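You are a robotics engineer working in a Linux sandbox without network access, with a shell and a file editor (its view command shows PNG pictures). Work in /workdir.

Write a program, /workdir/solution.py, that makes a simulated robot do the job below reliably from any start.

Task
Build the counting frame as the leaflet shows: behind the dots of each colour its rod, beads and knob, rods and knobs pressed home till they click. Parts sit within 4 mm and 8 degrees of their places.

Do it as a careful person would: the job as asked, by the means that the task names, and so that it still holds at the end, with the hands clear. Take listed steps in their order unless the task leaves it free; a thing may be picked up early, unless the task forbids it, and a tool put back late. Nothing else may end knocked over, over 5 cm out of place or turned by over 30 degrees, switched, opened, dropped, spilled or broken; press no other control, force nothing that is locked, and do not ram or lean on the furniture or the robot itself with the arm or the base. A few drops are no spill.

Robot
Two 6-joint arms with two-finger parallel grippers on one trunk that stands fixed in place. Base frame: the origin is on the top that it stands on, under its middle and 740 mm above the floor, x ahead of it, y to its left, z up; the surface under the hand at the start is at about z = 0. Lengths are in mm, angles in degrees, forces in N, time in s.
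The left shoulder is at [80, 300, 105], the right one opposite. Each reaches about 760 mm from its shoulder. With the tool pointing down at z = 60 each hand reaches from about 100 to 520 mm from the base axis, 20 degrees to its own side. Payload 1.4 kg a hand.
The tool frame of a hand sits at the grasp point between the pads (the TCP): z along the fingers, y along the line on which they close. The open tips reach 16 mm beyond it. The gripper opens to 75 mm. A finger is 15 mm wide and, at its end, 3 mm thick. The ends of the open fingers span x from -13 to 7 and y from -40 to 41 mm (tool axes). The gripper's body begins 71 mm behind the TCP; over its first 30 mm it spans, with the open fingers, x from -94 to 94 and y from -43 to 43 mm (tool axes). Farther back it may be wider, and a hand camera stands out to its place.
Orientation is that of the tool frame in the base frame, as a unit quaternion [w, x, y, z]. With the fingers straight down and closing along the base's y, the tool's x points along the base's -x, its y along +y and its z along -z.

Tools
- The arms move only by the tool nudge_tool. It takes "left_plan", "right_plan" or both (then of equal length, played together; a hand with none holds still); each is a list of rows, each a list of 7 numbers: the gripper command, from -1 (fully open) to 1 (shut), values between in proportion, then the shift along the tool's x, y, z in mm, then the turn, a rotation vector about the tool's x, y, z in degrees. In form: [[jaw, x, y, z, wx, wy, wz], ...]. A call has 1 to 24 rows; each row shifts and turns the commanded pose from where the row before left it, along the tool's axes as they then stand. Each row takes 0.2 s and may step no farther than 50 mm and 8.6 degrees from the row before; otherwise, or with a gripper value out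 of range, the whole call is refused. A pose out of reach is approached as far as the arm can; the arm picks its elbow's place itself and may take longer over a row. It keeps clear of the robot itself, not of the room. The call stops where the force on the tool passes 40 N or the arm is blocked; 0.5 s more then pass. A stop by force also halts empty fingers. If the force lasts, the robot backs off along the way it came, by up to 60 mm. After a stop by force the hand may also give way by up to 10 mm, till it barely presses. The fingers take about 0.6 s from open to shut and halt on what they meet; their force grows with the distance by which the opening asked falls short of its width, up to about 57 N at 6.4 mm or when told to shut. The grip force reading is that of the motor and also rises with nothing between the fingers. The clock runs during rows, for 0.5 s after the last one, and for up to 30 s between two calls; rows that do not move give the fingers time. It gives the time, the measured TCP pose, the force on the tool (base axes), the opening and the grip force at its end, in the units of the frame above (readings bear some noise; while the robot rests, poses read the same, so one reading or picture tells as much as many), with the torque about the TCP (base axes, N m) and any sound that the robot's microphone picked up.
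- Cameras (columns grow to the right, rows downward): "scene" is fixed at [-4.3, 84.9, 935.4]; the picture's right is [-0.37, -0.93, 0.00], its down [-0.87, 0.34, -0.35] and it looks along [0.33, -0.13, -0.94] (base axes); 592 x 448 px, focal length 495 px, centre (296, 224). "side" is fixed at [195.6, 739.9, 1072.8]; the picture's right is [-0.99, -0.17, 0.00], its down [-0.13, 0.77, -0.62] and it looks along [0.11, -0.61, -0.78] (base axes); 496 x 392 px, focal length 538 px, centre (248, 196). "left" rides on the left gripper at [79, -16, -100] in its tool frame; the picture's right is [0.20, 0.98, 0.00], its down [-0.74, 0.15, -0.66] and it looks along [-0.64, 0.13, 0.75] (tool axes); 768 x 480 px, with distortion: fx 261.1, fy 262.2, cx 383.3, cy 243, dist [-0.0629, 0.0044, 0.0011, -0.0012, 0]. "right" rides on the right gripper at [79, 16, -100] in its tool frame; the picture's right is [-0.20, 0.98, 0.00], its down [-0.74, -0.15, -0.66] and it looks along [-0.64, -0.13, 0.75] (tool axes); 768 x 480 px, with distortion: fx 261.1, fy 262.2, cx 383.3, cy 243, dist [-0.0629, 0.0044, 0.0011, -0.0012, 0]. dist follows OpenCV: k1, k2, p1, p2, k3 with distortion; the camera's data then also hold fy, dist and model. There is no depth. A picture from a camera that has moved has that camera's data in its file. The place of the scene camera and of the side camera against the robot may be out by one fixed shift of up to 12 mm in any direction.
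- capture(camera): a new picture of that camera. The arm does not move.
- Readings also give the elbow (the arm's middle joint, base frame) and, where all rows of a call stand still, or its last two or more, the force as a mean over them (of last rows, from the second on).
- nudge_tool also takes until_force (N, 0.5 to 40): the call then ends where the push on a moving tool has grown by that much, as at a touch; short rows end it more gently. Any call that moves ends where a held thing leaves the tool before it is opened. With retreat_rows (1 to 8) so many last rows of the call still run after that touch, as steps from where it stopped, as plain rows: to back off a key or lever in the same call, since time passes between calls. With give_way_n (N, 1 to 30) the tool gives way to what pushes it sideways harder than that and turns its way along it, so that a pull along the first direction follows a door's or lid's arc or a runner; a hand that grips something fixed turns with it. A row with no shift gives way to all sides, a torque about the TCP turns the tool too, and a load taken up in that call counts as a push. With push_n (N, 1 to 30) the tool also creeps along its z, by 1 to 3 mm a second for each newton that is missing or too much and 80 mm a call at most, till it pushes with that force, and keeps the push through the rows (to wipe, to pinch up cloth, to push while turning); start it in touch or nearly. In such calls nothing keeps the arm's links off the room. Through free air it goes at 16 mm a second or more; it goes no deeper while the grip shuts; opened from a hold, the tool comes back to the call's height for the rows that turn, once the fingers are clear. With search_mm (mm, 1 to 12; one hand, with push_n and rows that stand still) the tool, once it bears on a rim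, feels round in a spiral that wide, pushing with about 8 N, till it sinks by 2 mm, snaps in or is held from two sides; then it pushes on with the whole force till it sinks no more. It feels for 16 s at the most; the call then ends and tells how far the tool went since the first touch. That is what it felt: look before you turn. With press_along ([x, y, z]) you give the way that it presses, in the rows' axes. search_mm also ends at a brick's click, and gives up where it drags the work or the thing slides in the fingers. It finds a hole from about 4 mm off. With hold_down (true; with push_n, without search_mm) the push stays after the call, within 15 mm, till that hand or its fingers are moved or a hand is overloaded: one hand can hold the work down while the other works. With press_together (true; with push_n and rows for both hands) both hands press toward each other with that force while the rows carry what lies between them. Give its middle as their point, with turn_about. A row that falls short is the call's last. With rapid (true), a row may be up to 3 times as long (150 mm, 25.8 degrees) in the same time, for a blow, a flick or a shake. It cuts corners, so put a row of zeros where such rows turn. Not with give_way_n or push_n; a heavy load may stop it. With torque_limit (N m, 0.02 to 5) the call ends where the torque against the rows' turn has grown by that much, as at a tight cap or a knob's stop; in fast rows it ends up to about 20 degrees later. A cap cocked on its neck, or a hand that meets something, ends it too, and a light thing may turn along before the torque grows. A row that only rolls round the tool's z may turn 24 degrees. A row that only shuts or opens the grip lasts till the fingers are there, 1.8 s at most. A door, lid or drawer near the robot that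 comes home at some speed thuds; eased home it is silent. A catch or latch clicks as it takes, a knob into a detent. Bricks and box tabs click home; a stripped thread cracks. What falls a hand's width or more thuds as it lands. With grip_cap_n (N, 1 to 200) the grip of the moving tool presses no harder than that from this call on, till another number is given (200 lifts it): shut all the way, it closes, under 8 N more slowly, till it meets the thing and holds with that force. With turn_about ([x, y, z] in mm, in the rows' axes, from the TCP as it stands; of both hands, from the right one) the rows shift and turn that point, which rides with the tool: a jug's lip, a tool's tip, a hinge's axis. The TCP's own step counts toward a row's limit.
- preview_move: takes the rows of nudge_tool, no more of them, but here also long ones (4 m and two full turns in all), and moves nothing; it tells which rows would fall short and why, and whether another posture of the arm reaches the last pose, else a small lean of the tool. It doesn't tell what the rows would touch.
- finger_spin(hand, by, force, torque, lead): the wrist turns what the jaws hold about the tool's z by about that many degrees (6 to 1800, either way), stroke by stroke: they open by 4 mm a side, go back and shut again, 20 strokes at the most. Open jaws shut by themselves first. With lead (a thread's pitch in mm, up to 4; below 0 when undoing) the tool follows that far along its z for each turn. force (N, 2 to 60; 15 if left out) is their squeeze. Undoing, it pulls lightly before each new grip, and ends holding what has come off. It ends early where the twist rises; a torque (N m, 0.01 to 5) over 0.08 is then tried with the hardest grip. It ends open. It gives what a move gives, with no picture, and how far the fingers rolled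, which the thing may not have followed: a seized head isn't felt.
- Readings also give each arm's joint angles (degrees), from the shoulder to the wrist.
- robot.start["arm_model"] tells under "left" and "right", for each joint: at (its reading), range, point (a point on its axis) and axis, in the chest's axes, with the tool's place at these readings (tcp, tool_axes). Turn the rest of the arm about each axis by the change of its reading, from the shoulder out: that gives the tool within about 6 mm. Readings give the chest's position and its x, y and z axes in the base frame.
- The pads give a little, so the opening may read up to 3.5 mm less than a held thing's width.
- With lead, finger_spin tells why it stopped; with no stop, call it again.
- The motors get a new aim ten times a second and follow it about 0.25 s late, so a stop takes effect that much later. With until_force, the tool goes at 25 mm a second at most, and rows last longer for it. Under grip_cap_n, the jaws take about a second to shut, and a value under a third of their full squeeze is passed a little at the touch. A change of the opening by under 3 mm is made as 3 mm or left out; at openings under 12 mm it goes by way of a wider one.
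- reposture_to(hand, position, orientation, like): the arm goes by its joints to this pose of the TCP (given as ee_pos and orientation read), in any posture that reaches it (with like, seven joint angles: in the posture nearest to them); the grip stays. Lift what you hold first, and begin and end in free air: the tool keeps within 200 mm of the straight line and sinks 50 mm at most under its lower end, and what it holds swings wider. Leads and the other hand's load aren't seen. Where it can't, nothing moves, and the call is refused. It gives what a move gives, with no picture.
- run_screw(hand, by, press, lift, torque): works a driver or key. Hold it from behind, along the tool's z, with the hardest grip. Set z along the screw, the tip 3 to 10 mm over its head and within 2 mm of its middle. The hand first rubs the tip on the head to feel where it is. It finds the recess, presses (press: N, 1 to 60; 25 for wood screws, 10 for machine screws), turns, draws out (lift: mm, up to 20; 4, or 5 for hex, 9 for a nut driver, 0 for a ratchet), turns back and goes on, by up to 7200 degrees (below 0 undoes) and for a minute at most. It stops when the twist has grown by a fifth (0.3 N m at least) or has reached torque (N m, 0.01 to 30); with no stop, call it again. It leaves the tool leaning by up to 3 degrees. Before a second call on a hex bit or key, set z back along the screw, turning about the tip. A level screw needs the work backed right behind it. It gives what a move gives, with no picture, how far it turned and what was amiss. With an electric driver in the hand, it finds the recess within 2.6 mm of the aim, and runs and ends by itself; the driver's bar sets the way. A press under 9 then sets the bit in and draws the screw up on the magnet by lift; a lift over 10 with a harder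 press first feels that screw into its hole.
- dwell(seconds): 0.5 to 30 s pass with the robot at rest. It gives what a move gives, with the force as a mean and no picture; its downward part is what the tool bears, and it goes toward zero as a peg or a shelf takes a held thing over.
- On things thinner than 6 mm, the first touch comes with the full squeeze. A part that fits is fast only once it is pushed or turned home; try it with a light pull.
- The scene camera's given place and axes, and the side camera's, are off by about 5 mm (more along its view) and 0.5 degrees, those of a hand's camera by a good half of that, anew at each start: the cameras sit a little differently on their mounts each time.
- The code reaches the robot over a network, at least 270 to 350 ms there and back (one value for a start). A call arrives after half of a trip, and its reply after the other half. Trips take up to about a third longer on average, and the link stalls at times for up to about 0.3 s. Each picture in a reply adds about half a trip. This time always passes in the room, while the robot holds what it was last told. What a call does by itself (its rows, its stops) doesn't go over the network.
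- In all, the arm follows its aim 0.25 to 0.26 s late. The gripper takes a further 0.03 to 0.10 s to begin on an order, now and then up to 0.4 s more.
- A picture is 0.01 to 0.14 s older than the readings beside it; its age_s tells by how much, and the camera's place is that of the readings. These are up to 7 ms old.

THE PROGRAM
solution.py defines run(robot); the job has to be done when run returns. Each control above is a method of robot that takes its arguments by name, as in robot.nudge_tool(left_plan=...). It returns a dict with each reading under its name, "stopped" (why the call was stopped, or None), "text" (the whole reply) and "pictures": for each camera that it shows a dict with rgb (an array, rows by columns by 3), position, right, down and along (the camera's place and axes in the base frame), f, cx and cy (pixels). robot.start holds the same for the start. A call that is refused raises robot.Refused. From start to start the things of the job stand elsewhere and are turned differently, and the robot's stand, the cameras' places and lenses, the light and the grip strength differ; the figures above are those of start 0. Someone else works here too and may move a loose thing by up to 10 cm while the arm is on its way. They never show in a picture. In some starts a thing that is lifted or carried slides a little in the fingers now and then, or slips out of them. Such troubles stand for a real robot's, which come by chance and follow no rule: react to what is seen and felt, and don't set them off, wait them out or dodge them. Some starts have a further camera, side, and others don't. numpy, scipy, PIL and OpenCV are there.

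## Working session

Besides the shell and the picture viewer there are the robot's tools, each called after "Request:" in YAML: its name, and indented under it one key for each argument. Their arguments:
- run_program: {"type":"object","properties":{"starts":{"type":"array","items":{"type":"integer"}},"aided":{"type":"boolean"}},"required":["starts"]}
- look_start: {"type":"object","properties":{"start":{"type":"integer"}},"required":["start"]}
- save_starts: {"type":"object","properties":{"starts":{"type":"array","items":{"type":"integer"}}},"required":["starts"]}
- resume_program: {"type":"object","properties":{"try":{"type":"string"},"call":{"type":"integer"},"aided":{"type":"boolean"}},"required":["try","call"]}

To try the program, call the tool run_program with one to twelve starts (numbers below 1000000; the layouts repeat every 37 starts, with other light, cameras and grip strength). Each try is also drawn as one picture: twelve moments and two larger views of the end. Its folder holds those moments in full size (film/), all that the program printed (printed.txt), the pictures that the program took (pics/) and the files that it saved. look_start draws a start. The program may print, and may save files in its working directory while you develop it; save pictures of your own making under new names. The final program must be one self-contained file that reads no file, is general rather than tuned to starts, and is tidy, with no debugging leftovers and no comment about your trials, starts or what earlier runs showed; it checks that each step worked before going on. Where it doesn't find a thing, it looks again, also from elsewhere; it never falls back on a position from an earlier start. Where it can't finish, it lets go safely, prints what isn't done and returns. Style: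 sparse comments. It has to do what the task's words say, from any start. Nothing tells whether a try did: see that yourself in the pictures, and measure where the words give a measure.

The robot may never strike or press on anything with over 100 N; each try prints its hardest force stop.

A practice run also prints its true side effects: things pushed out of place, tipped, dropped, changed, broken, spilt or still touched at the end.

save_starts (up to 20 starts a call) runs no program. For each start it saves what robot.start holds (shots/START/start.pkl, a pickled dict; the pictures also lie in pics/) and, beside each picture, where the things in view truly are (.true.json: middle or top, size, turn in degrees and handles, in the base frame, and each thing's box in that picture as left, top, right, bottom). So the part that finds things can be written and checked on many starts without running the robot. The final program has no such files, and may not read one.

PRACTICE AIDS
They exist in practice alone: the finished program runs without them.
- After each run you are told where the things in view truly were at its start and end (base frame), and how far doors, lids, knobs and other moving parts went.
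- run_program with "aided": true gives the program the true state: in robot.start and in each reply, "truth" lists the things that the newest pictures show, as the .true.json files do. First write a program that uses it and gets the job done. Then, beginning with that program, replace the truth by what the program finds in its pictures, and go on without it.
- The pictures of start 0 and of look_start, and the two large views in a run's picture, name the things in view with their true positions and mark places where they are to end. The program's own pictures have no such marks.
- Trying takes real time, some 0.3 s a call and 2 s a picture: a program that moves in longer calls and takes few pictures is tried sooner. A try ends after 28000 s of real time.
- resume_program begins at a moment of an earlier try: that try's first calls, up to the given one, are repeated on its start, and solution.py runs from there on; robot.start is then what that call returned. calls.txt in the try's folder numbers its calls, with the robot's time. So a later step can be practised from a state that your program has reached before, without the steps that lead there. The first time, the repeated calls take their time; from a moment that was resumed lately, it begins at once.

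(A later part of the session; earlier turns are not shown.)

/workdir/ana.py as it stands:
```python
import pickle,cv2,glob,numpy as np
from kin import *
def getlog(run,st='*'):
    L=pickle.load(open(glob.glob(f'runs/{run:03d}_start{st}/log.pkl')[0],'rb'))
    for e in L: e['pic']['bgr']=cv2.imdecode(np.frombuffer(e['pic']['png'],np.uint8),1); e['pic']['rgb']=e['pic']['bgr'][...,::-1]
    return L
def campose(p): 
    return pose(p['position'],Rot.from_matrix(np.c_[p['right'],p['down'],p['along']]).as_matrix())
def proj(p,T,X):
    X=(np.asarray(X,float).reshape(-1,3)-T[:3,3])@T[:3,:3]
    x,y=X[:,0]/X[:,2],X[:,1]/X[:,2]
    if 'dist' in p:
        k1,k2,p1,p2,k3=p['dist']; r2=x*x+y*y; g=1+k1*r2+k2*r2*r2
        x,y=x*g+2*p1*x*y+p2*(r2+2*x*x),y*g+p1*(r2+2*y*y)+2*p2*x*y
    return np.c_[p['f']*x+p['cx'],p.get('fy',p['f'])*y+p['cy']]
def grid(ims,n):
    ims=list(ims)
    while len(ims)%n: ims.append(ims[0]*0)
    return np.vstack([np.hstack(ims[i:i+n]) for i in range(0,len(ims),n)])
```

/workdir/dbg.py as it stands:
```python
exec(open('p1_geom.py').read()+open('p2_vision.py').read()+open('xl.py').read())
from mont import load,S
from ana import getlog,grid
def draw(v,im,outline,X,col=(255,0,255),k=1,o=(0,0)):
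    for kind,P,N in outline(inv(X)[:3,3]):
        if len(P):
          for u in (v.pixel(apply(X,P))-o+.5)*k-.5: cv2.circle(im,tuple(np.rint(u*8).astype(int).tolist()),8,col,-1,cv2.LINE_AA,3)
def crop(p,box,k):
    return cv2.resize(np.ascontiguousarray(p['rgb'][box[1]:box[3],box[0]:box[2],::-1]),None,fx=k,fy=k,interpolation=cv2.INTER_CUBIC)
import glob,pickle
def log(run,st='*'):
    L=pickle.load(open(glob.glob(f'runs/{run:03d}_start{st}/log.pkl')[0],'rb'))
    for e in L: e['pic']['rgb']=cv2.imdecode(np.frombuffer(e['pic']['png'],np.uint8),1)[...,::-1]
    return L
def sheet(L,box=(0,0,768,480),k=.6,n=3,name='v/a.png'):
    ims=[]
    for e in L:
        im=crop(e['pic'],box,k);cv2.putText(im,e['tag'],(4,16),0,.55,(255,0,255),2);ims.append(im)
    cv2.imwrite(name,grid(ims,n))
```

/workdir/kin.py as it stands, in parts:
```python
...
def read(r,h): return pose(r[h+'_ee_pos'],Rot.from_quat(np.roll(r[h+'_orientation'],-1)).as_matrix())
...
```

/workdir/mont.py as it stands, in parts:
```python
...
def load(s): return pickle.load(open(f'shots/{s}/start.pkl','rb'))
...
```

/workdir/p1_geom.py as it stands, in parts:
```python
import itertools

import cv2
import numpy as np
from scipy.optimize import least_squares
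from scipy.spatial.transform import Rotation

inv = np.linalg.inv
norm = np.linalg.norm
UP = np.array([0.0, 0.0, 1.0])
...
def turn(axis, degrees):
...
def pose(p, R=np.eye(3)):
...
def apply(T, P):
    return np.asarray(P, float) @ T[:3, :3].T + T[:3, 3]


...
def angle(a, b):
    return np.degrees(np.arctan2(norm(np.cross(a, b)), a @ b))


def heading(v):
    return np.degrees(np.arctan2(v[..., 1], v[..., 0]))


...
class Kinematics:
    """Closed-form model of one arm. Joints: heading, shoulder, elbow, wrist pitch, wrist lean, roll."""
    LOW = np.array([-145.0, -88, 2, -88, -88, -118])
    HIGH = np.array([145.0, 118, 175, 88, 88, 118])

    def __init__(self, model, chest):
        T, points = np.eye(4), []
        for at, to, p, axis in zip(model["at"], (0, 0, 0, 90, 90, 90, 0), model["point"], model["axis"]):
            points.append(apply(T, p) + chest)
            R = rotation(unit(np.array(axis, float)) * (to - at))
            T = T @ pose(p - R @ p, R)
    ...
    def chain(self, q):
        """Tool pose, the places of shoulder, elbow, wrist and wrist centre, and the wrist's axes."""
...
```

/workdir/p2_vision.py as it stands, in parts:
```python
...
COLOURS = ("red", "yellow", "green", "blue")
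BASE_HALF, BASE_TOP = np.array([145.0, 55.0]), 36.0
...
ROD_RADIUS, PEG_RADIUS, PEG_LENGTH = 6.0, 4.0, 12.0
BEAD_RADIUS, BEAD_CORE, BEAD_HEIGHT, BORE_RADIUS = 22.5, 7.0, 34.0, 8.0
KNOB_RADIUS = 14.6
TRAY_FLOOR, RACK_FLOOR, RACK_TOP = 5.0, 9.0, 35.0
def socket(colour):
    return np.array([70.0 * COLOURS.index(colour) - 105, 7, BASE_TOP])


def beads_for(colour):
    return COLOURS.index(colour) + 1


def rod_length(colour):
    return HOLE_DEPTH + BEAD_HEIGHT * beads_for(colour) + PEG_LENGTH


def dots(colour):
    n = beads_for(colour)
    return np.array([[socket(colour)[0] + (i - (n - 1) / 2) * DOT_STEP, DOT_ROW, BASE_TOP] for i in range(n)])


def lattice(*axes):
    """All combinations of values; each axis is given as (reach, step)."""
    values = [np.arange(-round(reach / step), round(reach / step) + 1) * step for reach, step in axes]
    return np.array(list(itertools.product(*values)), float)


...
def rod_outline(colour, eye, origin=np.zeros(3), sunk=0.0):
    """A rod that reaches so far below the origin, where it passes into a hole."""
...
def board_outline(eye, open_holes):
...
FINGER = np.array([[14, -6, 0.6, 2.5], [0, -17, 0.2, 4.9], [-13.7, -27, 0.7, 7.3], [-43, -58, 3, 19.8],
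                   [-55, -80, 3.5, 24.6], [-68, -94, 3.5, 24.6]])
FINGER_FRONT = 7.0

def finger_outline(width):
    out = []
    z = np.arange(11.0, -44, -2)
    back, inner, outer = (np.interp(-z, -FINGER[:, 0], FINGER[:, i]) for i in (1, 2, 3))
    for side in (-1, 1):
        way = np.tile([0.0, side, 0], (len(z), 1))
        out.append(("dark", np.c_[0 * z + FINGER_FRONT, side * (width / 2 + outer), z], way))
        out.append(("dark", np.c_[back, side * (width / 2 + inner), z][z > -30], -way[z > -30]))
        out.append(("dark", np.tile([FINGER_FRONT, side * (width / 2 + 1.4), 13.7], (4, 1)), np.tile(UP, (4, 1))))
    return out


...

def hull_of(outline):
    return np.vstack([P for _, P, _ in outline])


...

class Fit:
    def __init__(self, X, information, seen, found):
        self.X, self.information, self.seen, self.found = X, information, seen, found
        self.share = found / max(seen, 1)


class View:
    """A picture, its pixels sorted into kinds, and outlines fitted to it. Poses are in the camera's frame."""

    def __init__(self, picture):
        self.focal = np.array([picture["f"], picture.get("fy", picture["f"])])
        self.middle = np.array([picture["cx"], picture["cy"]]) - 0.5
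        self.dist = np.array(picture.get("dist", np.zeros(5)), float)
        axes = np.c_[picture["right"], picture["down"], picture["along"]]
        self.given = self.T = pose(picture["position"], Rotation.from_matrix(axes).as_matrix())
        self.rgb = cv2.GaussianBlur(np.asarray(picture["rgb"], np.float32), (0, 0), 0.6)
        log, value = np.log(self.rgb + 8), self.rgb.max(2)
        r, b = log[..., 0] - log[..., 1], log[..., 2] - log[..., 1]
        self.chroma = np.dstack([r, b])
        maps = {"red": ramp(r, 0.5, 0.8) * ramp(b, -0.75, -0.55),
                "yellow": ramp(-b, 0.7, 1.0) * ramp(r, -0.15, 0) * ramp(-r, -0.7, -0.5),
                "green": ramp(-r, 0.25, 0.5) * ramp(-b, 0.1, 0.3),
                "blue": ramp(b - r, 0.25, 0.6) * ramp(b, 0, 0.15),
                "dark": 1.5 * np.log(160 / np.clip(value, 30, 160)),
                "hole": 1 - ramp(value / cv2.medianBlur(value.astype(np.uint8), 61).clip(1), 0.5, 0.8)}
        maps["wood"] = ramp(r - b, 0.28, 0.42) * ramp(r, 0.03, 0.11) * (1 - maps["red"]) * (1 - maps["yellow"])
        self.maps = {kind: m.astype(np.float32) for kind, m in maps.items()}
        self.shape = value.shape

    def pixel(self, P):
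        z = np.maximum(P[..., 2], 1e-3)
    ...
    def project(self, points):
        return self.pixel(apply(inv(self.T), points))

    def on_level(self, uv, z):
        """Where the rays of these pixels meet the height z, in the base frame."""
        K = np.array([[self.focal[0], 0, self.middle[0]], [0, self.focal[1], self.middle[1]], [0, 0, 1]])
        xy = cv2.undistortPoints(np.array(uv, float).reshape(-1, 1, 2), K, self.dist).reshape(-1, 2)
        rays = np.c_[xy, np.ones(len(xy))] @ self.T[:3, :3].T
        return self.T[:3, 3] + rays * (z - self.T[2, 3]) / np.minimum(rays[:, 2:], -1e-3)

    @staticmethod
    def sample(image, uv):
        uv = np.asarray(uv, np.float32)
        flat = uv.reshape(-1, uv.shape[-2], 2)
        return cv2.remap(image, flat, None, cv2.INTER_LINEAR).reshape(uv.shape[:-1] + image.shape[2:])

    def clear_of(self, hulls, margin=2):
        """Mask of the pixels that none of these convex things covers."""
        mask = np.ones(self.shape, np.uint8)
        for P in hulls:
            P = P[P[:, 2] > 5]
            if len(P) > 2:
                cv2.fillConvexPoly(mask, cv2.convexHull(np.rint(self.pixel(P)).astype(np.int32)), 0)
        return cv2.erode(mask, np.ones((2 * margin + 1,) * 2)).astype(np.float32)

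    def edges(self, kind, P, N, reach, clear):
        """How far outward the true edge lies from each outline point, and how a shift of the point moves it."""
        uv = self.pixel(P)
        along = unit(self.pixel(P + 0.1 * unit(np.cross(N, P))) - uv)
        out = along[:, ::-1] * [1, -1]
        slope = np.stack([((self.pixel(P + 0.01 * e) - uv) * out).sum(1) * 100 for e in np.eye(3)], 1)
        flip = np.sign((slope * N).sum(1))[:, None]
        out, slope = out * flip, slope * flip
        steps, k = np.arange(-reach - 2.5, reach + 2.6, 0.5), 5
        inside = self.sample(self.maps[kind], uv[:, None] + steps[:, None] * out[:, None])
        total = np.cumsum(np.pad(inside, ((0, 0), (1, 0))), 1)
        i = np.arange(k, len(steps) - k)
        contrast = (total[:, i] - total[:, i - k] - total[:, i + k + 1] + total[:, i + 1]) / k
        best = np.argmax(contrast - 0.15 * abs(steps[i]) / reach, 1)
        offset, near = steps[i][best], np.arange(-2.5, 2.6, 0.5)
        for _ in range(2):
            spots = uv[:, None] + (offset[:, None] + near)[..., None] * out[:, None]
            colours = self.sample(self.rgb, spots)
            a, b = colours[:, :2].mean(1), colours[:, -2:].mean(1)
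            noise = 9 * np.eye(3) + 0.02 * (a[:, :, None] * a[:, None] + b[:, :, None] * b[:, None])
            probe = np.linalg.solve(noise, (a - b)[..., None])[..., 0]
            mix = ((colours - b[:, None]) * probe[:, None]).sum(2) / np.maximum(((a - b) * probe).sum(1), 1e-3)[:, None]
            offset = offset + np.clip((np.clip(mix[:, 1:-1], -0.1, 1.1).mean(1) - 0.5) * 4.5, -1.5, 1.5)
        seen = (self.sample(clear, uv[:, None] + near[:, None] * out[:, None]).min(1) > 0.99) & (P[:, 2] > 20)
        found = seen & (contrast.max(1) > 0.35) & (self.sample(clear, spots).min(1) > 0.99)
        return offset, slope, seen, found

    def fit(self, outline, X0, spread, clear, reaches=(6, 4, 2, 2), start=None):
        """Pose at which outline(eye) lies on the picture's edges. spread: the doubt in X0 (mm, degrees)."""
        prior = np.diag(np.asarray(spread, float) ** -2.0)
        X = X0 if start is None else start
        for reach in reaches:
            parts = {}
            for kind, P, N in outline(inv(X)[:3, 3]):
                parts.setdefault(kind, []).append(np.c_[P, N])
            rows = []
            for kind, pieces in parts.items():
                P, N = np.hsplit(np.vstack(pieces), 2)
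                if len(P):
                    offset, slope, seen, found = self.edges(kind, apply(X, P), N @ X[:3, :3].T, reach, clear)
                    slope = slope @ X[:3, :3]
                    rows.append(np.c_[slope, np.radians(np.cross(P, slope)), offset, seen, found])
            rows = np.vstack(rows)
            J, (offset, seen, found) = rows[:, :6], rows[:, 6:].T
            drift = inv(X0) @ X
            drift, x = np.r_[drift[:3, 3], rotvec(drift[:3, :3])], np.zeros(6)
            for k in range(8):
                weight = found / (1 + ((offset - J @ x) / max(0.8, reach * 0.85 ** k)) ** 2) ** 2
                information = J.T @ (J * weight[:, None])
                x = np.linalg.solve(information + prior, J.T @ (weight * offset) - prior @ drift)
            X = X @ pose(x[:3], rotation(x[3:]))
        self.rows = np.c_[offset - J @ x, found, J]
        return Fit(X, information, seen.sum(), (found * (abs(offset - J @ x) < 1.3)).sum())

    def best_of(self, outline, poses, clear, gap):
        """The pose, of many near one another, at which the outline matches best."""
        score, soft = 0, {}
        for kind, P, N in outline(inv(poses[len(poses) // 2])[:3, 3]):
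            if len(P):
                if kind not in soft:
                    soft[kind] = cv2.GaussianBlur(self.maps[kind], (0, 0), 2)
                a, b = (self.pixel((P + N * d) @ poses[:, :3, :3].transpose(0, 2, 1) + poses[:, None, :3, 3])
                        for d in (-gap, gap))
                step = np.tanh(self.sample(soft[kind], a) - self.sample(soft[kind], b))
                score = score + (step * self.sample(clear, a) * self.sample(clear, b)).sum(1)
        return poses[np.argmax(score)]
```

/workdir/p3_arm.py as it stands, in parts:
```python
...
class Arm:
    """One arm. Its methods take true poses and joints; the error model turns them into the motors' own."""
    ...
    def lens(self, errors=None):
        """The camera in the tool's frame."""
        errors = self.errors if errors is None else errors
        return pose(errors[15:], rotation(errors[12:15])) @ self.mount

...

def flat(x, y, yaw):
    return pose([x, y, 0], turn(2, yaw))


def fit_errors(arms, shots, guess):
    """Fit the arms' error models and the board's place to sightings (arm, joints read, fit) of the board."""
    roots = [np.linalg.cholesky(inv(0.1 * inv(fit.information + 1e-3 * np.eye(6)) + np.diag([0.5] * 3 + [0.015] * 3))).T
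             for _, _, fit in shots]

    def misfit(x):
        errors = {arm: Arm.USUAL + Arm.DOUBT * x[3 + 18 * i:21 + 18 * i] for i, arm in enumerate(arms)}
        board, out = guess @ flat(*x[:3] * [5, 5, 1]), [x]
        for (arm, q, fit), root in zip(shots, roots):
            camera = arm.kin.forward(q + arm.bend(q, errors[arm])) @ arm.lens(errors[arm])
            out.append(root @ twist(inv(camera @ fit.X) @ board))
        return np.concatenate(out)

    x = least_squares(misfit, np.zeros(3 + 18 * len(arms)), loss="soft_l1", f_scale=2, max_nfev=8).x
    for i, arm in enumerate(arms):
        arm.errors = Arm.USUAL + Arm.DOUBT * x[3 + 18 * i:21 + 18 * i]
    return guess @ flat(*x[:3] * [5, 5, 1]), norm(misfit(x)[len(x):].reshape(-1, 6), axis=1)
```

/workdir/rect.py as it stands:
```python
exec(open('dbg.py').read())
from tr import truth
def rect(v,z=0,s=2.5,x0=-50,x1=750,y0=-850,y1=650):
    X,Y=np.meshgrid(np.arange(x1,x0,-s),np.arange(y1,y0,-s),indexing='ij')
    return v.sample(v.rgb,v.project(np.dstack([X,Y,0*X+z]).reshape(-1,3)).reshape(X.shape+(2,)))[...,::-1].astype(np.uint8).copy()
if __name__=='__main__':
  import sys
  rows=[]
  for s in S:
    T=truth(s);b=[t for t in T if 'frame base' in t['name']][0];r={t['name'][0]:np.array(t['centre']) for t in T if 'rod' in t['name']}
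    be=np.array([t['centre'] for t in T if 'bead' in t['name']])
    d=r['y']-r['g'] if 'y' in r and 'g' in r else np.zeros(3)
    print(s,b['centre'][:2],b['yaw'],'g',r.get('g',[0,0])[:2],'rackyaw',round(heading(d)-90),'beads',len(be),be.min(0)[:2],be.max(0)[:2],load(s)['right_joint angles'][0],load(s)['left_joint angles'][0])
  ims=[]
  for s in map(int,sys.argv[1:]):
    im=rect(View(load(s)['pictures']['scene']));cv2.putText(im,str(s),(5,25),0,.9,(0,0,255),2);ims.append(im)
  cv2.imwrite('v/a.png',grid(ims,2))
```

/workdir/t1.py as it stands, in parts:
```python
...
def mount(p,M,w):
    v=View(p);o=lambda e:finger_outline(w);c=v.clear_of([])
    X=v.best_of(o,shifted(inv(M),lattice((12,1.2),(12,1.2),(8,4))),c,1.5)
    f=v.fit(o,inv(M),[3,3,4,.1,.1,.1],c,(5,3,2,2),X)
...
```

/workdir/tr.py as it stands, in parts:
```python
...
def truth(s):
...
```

View /workdir/v/a.png

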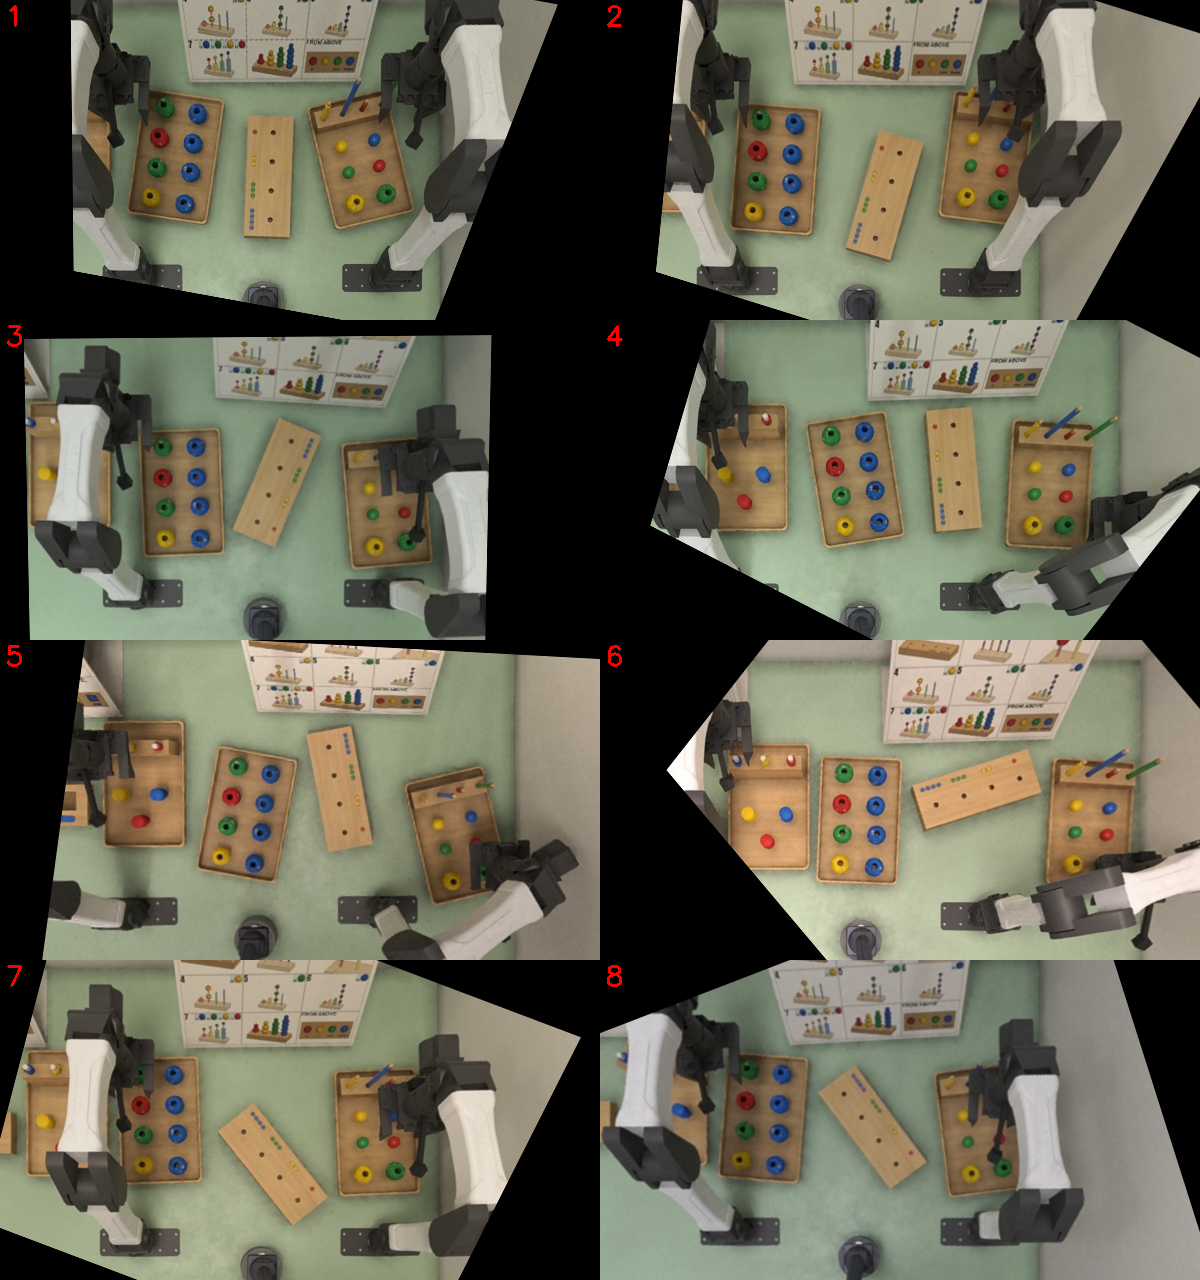

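```bash
cd /workdir && cat > t4.py <<'E'
exec(open('dbg.py').read()+open('p3_arm.py').read())
class R: start=load(0)
a=Arm(R,'right');K=a.kin
print(K.foot,K.shoulder,K.links,K.centre,a.mount[:3,3])
for q in ([0,10,60,80,0,0],[0,-35,90,80,0,0],[0,-45,105,80,0,0],[0,-45,100,70,0,0],[0,-30,85,85,0,0],[0,-55,115,80,0,0],[0,-60,115,60,0,0],[0,25,74,81,0,0]):
    T,P,W=K.chain(np.array(q,float));C=T@a.lens()
    print(q,'tcp',T[:3,3],'tilt',round(angle(T[:3,2],-UP)),'pts',P[:,[0,2]].round().tolist(),'cam',C[:3,3].round(),C[:3,2])
print(R.start['arm_model']['right']['range'])
E
python3 t4.py; python3 -c "
exec(open('dbg.py').read())
ims=[cv2.resize(load(s)['pictures']['side']['rgb'][...,::-1],(620,490)) for s in S if 'side' in load(s)['pictures']][:4]
print([s for s in S if 'side' in load(s)['pictures']])
cv2.imwrite('v/a.png',grid(ims,2))"
```

```text
[  60. -300.    0.] [ 20.   0. 105.] [[  0.01  -0.   264.04]
 [244.91  -0.    60.02]
 [  0.06  -0.   -73.95]] [ -44.      0.   -166.37] [ 80.03  16.31 -99.62]
[0, 10, 60, 80, 0, 0] tcp [ 417.58 -300.    275.09] tilt 30 pts [[80.0, 105.0], [126.0, 365.0], [335.0, 505.0], [372.0, 441.0]] cam [ 298. -284.  321.] [ 0.93 -0.13 -0.33]
[0, -35, 90, 80, 0, 0] tcp [ 233.62 -300.    309.92] tilt 45 pts [[80.0, 105.0], [-71.0, 321.0], [95.0, 511.0], [147.0, 459.0]] cam [ 107. -284.  324.] [ 0.99 -0.13 -0.08]
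[0, -45, 105, 80, 0, 0] tcp [ 196.21 -300.    253.8 ] tilt 40 pts [[80.0, 105.0], [-107.0, 292.0], [75.0, 466.0], [123.0, 410.0]] cam [  71. -284.  279.] [ 0.98 -0.13 -0.16]
[0, -45, 100, 70, 0, 0] tcp [ 231.16 -300.    307.51] tilt 55 pts [[80.0, 105.0], [-107.0, 292.0], [59.0, 481.0], [120.0, 439.0]] cam [ 104. -284.  299.] [ 0.99 -0.13  0.09]
[0, -30, 85, 85, 0, 0] tcp [ 235.   -300.    310.96] tilt 40 pts [[80.0, 105.0], [-52.0, 334.0], [114.0, 523.0], [162.0, 467.0]] cam [ 110. -284.  336.] [ 0.98 -0.13 -0.16]
[0, -55, 115, 80, 0, 0] tcp [ 166.62 -300.    218.54] tilt 40 pts [[80.0, 105.0], [-136.0, 256.0], [46.0, 431.0], [93.0, 374.0]] cam [  41. -284.  243.] [ 0.98 -0.13 -0.16]
[0, -60, 115, 60, 0, 0] tcp [ 216.77 -300.    285.27] tilt 65 pts [[80.0, 105.0], [-149.0, 237.0], [18.0, 427.0], [85.0, 395.0]] cam [  93. -284.  255.] [ 0.96 -0.13  0.26]
[0, 25, 74, 81, 0, 0] tcp [ 398.94 -300.    124.94] tilt 0 pts [[80.0, 105.0], [192.0, 344.0], [443.0, 365.0], [443.0, 291.0]] cam [ 319. -284.  225.] [ 0.64 -0.13 -0.75]
[[-148.0, 173.0], [-88.0, 118.0], [0.0, 0.0], [2.0, 175.0], [-88.0, 88.0], [2.0, 178.0], [-118.0, 118.0]]
[0, 1, 2, 3, 4, 5, 6, 7, 8, 9, 10, 11, 12, 13, 14, 15, 16, 17, 18, 19, 20, 21, 22, 24, 25, 26, 27, 28, 29, 30, 31, 32, 33, 34, 35, 36]
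```

View /workdir/v/a.png

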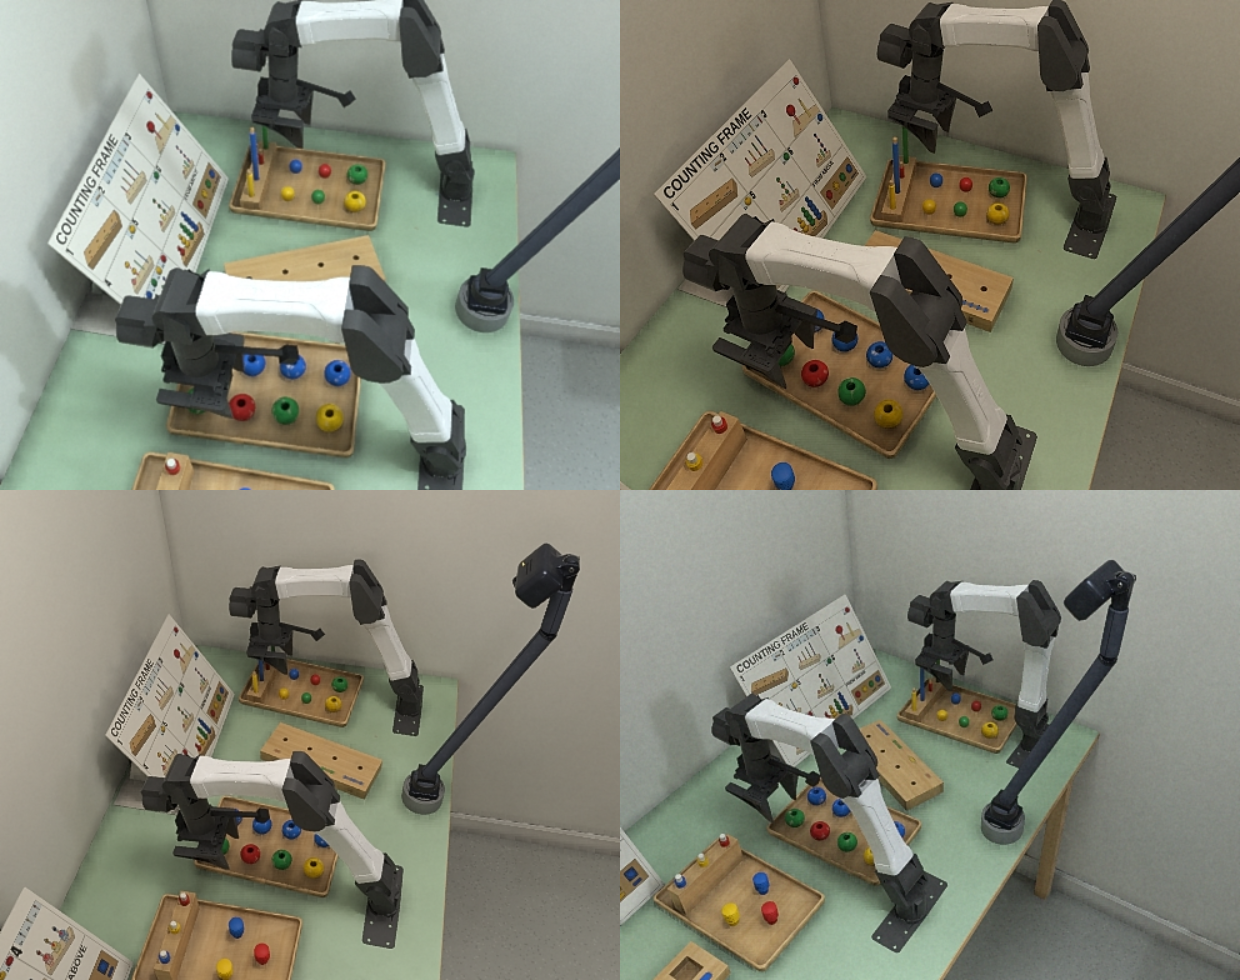

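```bash
cd /workdir && python3 - <<'E'
s=open('p1_geom.py').read()
s=s.replace("from scipy.optimize import least_squares\n","from scipy.optimize import least_squares\nfrom scipy.sparse.csgraph import dijkstra\nfrom scipy.spatial.distance import cdist\n")
s=s.replace("LOW = np.array([-145.0, -88, 2,","LOW = np.array([-145.0, -88, 22,")
open('p1_geom.py','w').write(s)
s=open('p2_vision.py').read()
s=s.replace("        self.rows = np.c_[offset - J @ x, found, J]\n","")
s=s.replace('''def finger_outline(width):''','''def finger_at(z):
    return [np.interp(-z, -FINGER[:, 0], FINGER[:, i]) for i in (1, 2, 3)]


def finger_outline(width):''')
s=s.replace("    back, inner, outer = (np.interp(-z, -FINGER[:, 0], FINGER[:, i]) for i in (1, 2, 3))\n","    back, inner, outer = finger_at(z)\n")
s=s.replace('''def hull_of(outline):
    return np.vstack([P for _, P, _ in outline])
''','''def string(a, b, radius, step):
    """Balls (x, y, z, radius) in a row from a to b."""
    a, b = np.asarray(a, float), np.asarray(b, float)
    P = np.linspace(a, b, 2 + int(norm(b - a) / step))
    return np.c_[P, np.full(len(P), radius)]


def moved(T, balls):
    return np.c_[apply(T, balls[:, :3]), balls[:, 3]]


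def hand_balls(width, camera):
    balls = []
    for side, z in itertools.product((-1, 1), np.arange(13.0, -66, -8.5)):
        back, inner, outer = finger_at(z)
        r, y = (outer - inner) / 2, side * (width + inner + outer) / 2
        balls.append(string([back + r, y, z], [FINGER_FRONT - r, y, z], r, 9 + r))
    for y, z in itertools.product(np.linspace(-37, 37, 6), (-72, -90)):
        balls.append(string([-86, y, z], [-1, y, z], 10, 16))
    return np.vstack(balls + [string([-45, 0, -110], [-45, 0, -200], 33, 25),
                              string([-10, 0, -135], camera + [10, 0, -14], 12, 16), [[*camera + [10, 0, -12], 25]]])


class Part:
    """A rod, bead or knob. T is the pose of a rod's foot, or of the middle of a bead or knob."""
    RADIUS = {"rod": ROD_RADIUS, "bead": BEAD_RADIUS, "knob": KNOB_RADIUS}
    BELOW = {"rod": 0.0, "bead": BEAD_HEIGHT / 2, "knob": KNOB_RADIUS}

    def __init__(self, kind, colour, T=np.eye(4)):
        self.kind, self.colour, self.T = kind, colour, T
        self.name, self.radius, self.below = colour + " " + kind, self.RADIUS[kind], self.BELOW[kind]

    @property
    def place(self):
        return self.T[:3, 3]

    def at(self, T):
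        return Part(self.kind, self.colour, T)

    def outline(self, eye):
        return {"rod": rod_outline, "bead": bead_outline, "knob": knob_outline}[self.kind](self.colour, eye)

    def balls(self):
        if self.kind == "rod":
            return moved(self.T, string(5 * UP, (rod_length(self.colour) - 5) * UP, ROD_RADIUS + 0.5, 8))
        return np.array([[*self.place, self.radius]])

    def hull(self, eye):
        return apply(self.T, np.vstack([P for _, P, _ in self.outline(apply(inv(self.T), eye))]))
''')
s=s.replace('''    def __init__(self, X, information, seen, found):
        self.X, self.information, self.seen, self.found = X, information, seen, found
        self.share = found / max(seen, 1)
''','''    """A fitted pose, in the camera's frame (X) and the base frame (T), and how many outline points bear it out."""

    def __init__(self, X, T, information, seen, found):
        self.X, self.T, self.information, self.seen, self.found = X, T, information, seen.sum(), found.sum()
        self.share, self.shown = self.found / max(self.seen, 1), seen.mean()
''')
s=s.replace("return Fit(X, information, seen.sum(), (found * (abs(offset - J @ x) < 1.3)).sum())","return Fit(X, self.T @ X, information, seen, found * (abs(offset - J @ x) < 1.3))")
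s=s.replace("        self.shape = value.shape\n","        self.shape = value.shape\n        self.clear = np.ones(self.shape, np.float32)\n")
a=s.index("    def on_level");b=s.index("    @staticmethod\n    def sample")
s=s[:a]+s[b:]
a=s.index("    def clear_of");b=s.index("    def edges")
s=s[:a]+'''    def ground(self, image, z):
        """The image as a map of the table, for things at this height."""
        return self.sample(image, self.project(GROUND + z * UP))

    def hide(self, hulls, margin=2):
        """Leave out the pixels that these convex things (points in the base frame) cover."""
        mask = np.ones(self.shape, np.uint8)
        for P in hulls:
            P = apply(inv(self.T), P)
            P = P[P[:, 2] > 5]
            if len(P) > 2:
                cv2.fillConvexPoly(mask, cv2.convexHull(np.rint(self.pixel(P)).astype(np.int32)), 0)
        view = copy.copy(self)
        view.clear = self.clear * cv2.erode(mask, np.ones((2 * margin + 1,) * 2))
        return view

    def without(self, parts):
        return self.hide([part.hull(self.T[:3, 3]) for part in parts])

'''+s[b:]
s=s.replace("def edges(self, kind, P, N, reach, clear)","def edges(self, kind, P, N, reach)").replace("self.sample(clear,","self.sample(self.clear,")
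s=s.replace("def fit(self, outline, X0, spread, clear, reaches=(6, 4, 2, 2), start=None):\n        \"\"\"Pose at which outline(eye) lies on the picture's edges. spread: the doubt in X0 (mm, degrees).\"\"\"\n","def fit(self, outline, T, spread, guesses=None, reaches=(6, 4, 2, 2), gap=3):\n        \"\"\"Lay outline(eye) on the picture's edges, from the best of the guesses. spread: doubt in T (mm, degrees).\"\"\"\n")
s=s.replace("        X = X0 if start is None else start\n","        X = X0 = inv(self.T) @ T\n        if guesses is not None:\n            X = self.best_of(outline, inv(self.T) @ guesses, gap)\n")
s=s.replace("N @ X[:3, :3].T, reach, clear)","N @ X[:3, :3].T, reach)").replace("def best_of(self, outline, poses, clear, gap)","def best_of(self, outline, poses, gap)")
s=s.replace("        score, soft = 0, {}\n","        score = 0\n").replace('''                if kind not in soft:
                    soft[kind] = cv2.GaussianBlur(self.maps[kind], (0, 0), 2)
''','''                if kind not in self.soft:
                    self.soft[kind] = cv2.GaussianBlur(self.maps[kind], (0, 0), 1.5)
''').replace("self.sample(soft[kind], a) - self.sample(soft[kind], b)","self.sample(self.soft[kind], a) - self.sample(self.soft[kind], b)")
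s=s.replace("        self.shape = value.shape\n","        self.shape, self.soft = value.shape, {}\n")
s=s.replace('''outlines fitted to it. Poses are in the camera's frame."""''','''outlines fitted to it."""''')
s=s.replace("self.given = self.T = pose(","self.T = pose(")
s=s.replace('''class Fit:''','''CELL = 3.0
GROUND = np.stack(np.meshgrid(np.arange(20, 620, CELL), np.arange(-800, 560, CELL), [0.0], indexing="ij"), -1)[:, :, 0]


class Fit:''')
s+='''

def flat(x, y, yaw):
    return pose(np.stack([x, y, 0 * np.asarray(x)], -1), turn(2, yaw))


def around(T, reach, step, swing=(0, 1)):
    """Poses on the level round T, and turned by up to the swing."""
    return T @ flat(*lattice((reach, step), (reach, step), swing).T)


def peaks(score, least, most):
    """Cells of the highest local peaks of a map."""
    cells = np.argwhere((score >= cv2.dilate(score, np.ones((9, 9)))) & (score > least))
    return [tuple(cell) for cell in sorted(cells, key=lambda cell: -score[tuple(cell)])[:most]]


def blur(image, mm):
    return cv2.GaussianBlur(image, (0, 0), mm / CELL)


def sight_racked(view, rod, lean=3.0):
    """Fit a rod that stands in the rack, where it can lean a little."""
    sunk = RACK_TOP - RACK_FLOOR
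    T, G = rod.T @ pose(sunk * UP), lattice((10, 2), (10, 2), (lean, 3), (lean, 3))
    guesses = T @ pose(G[:, :3] * [1, 1, 0], turn(0, G[:, 2]) @ turn(1, G[:, 3]))
    fit = view.fit(lambda eye: rod_outline(rod.colour, eye, sunk=sunk), T, [8, 8, 1.5, lean, lean, 0.01], guesses)
    fit.T = fit.T @ pose(-sunk * UP)
    return fit


def sight_loose(view, part, reach=10):
    if part.kind == "rod":
        return sight_racked(view, part, 1.4)
    return view.fit(part.outline, part.T, [8, 8, 2, 0.3, 0.3, 0.01], around(part.T, reach, 2), (5, 3, 2))


def spot_parts(view):
    """Loose parts in a picture, each with a rating of the sighting."""
    found = []
    for kind, colour in itertools.product(Part.RADIUS, COLOURS):
        part = Part(kind, colour)
        rest = RACK_FLOOR if kind == "rod" else TRAY_FLOOR + part.below
        heights = np.arange(RACK_TOP + 5, rod_length(colour) - 5, 9) if kind == "rod" else [rest]
        painted = np.mean([view.ground(view.maps[colour] * view.clear, z) for z in heights], 0)
        for cell in peaks(blur(painted, 0.6 * part.radius) - blur(painted, 1.5 * part.radius), 0.15, 7):
            T = pose(GROUND[cell] + rest * UP)
            sight = view.T[:3, 3] - T[:3, 3]
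            if sight[2] > 0.4 * norm(sight):
                fit = sight_loose(view, part.at(T), 6)
                if fit.shown > 0.55 and fit.share > 0.66 and abs(fit.T[2, 3] - rest) < 7:
                    found.append((fit.share * fit.shown - norm(sight) / 4000, part.at(pose([*fit.T[:2, 3], rest]))))
    return found


def spot_board(view):
    """Search a picture for the board. Returns the best fit, or None."""
    maps = {kind: blur(view.ground(view.maps[kind], BASE_TOP), 2) for kind in COLOURS + ("wood", "hole")}
    corners = lattice((140, 35), (50, 25), (0, 1))
    rim = corners[(abs(corners[:, :2]) == [140, 50]).any(1)]
    marks = [("wood", rim * [0.97, 0.92, 0], 2.0), ("wood", rim * [1.1, 1.28, 0], -2.0),
             ("hole", np.array([socket(colour) for colour in COLOURS]), 1.0)]
    marks += [(colour, dots(colour), 0.2 * beads_for(colour)) for colour in COLOURS]
    cells = np.argwhere(blur(maps["wood"], 12) > 0.3)
    best, yaws = np.zeros(GROUND.shape[:2], np.float32), np.zeros(GROUND.shape[:2])
    padded = {kind: np.pad(image, 70) for kind, image in maps.items()}
    for yaw in np.arange(0, 360, 2.0):
        score = 0
        for kind, P, weight in marks:
            offsets = np.rint(P @ turn(2, yaw).T / CELL).astype(int)[:, :2] + 70
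            stride = [padded[kind].shape[1], 1]
            score = score + weight * padded[kind].take((offsets @ stride)[:, None] + cells @ stride).mean(0)
        better = tuple(cells[score > best[tuple(cells.T)]].T)
        yaws[better] = yaw
        np.maximum.at(best, tuple(cells.T), score)
    fits = [view.fit(lambda eye: board_outline(eye, COLOURS), flat(*GROUND[cell][:2], yaws[cell]), [8, 8, 4, 1, 1, 3])
            for cell in peaks(best, 1.5, 3)]
    return max([fit for fit in fits if fit.found > 110 and fit.share > 0.5], key=lambda fit: fit.found, default=None)


def spot_wall(view, board):
    """The y of the wall on the right, where the table's colour ends."""
    chroma, clear = view.ground(view.chroma, 0), view.ground(view.clear, 0) > 0.99
    near = clear & (norm(GROUND - board[:3, 3], axis=2) < 220) & (view.ground(view.maps["wood"], 0) < 0.1)
    table = np.median(chroma[near], 0)
    bare = clear & (abs(blur(chroma, 3) - table) < [0.06, 0.15]).all(2)
    return GROUND[0, np.argmax(cv2.erode(bare.astype(np.uint8), np.ones((7, 1))).sum(0) > 15), 1]
'''
open('p2_vision.py','w').write(s)
s=open('p1_geom.py').read().replace("import itertools\n","import copy\nimport itertools\n");open('p1_geom.py','w').write(s)
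E
cat > t5.py <<'E'
exec(open('rect.py').read().split("if __name__")[0])
import time,sys
for s in S[::int(sys.argv[1])]:
    st=load(s);T=truth(s);b=[t for t in T if 'frame base' in t['name']][0]
    for cam in ('scene','side'):
        v=View(st['pictures'][cam]);t0=time.time();f=spot_board(v);t1=time.time()
        if f is None: print(s,cam,'no board');continue
        d=f.T[:3,3]-np.r_[b['centre'][:2],0]
        P=spot_parts(v);t2=time.time();bad=[];n={'rod':0,'bead':0,'knob':0};e=[]
        for r,p in P:
            m=[norm(p.place[:2]-d[:2]-t['centre'][:2]) for t in T if t['name'].replace(' dough','')==p.name]
            if m and min(m)<15: n[p.kind]+=1;e.append(min(m))
            elif m or p.kind=='bead' or p.place[1]>b['centre'][1]: bad.append((p.name,p.place[:2].round().tolist(),round(r,2)))
        print(s,cam,d.round(),round((heading(f.T[:3,0])-b['yaw']+180)%360-180),int(f.found),round(f.share,2),list(n.values()),round(max(e,default=0)),bad,spot_wall(v,f.T),round(t1-t0,1),round(t2-t1,1))
E
python3 t5.py 3
```

```text
0 scene [-3.  6. -2.] 0 337 1.0 [2, 9, 2] 3 [] -437.0 0.7 0.7
0 side no board
3 scene [ 9. -7.  5.] 0 322 0.95 [0, 10, 2] 2 [('red rod', [568.0, -67.0], np.float64(0.4)), ('green rod', [566.0, -114.0], np.float64(0.42))] -452.0 0.6 0.8
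3 side [13.  1. -4.] 0 201 0.59 [2, 7, 2] 6 [('red knob', [313.0, 465.0], np.float64(0.3)), ('yellow knob', [379.0, 512.0], np.float64(0.29)), ('blue knob', [379.0, 420.0], np.float64(0.33))] -800.0 0.7 0.6
6 scene [ 3. -2.  0.] 0 282 0.83 [2, 9, 2] 5 [('red rod', [524.0, -360.0], np.float64(0.45)), ('blue knob', [313.0, 185.0], np.float64(0.39))] -701.0 0.9 0.8
6 side [-4. 11. -7.] 0 236 0.7 [2, 9, 2] 10 [] -677.0 0.7 0.7
9 scene [17. -1. -9.] 0 321 0.95 [2, 10, 2] 8 [('green rod', [460.0, 70.0], np.float64(0.44)), ('green rod', [464.0, 36.0], np.float64(0.46))] -641.0 0.6 0.8
9 side [14. -8. -8.] 0 266 0.79 [3, 8, 2] 13 [] -644.0 0.7 0.7
12 scene [-5. -9. -1.] 0 212 0.63 [0, 10, 2] 2 [('red rod', [568.0, -105.0], np.float64(0.36)), ('yellow rod', [565.0, -131.0], np.float64(0.42)), ('green rod', [278.0, -425.0], np.float64(0.49)), ('red knob', [283.0, 379.0], np.float64(0.27)), ('yellow knob', [348.0, 424.0], np.float64(0.45)), ('blue knob', [349.0, 333.0], np.float64(0.32))] -554.0 0.9 0.7
12 side [-6. -8. -4.] 0 280 0.83 [0, 9, 2] 8 [] -548.0 0.7 0.6
15 scene [-0. -3. -1.] 0 337 1.0 [1, 10, 2] 2 [('yellow rod', [572.0, 39.0], np.float64(0.4)), ('green rod', [572.0, 16.0], np.float64(0.43))] -446.0 0.8 0.8
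15 side no board
18 scene [ 1. -5. -1.] 0 277 0.82 [1, 9, 2] 2 [('red rod', [569.0, -142.0], np.float64(0.44))] -446.0 0.8 0.8
18 side [10. -7. -5.] 0 235 0.7 [3, 6, 2] 8 [('blue knob', [379.0, 422.0], np.float64(0.37))] -449.0 0.8 0.7
21 scene [ 25. -14.   7.] 0 255 0.75 [1, 8, 2] 6 [('red knob', [219.0, 227.0], np.float64(0.38)), ('blue knob', [286.0, 181.0], np.float64(0.4))] -716.0 0.9 0.8
21 side [9. 8. 3.] 0 266 0.79 [2, 10, 2] 5 [] -689.0 0.7 0.6
25 scene [-11.  -5.   3.] 0 266 0.79 [1, 9, 2] 1 [('red rod', [553.0, 18.0], np.float64(0.44)), ('green rod', [556.0, -28.0], np.float64(0.43)), ('blue rod', [318.0, 149.0], np.float64(0.42))] -449.0 0.7 0.8
25 side [ -0. -11.  -5.] 0 243 0.72 [1, 6, 2] 9 [('red knob', [301.0, 459.0], np.float64(0.31)), ('yellow knob', [366.0, 505.0], np.float64(0.31)), ('blue knob', [465.0, 183.0], np.float64(0.29)), ('blue knob', [366.0, 414.0], np.float64(0.34))] -452.0 1.0 0.6
28 scene [-7.  9. -3.] 1 205 0.61 [0, 10, 2] 3 [('red rod', [515.0, -136.0], np.float64(0.54)), ('yellow rod', [512.0, -161.0], np.float64(0.61)), ('green rod', [512.0, -183.0], np.float64(0.41)), ('red knob', [227.0, 351.0], np.float64(0.38)), ('yellow knob', [294.0, 395.0], np.float64(0.37)), ('blue knob', [294.0, 305.0], np.float64(0.4))] -584.0 0.9 0.8
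28 side [-1.  8. -2.] 1 266 0.79 [4, 9, 2] 4 [] -584.0 0.8 0.7
31 scene [-4. -1.  1.] -1 319 0.94 [3, 10, 2] 3 [('red rod', [540.0, -399.0], np.float64(0.49))] -650.0 0.9 0.9
31 side no board
34 scene no board
34 side no board
```

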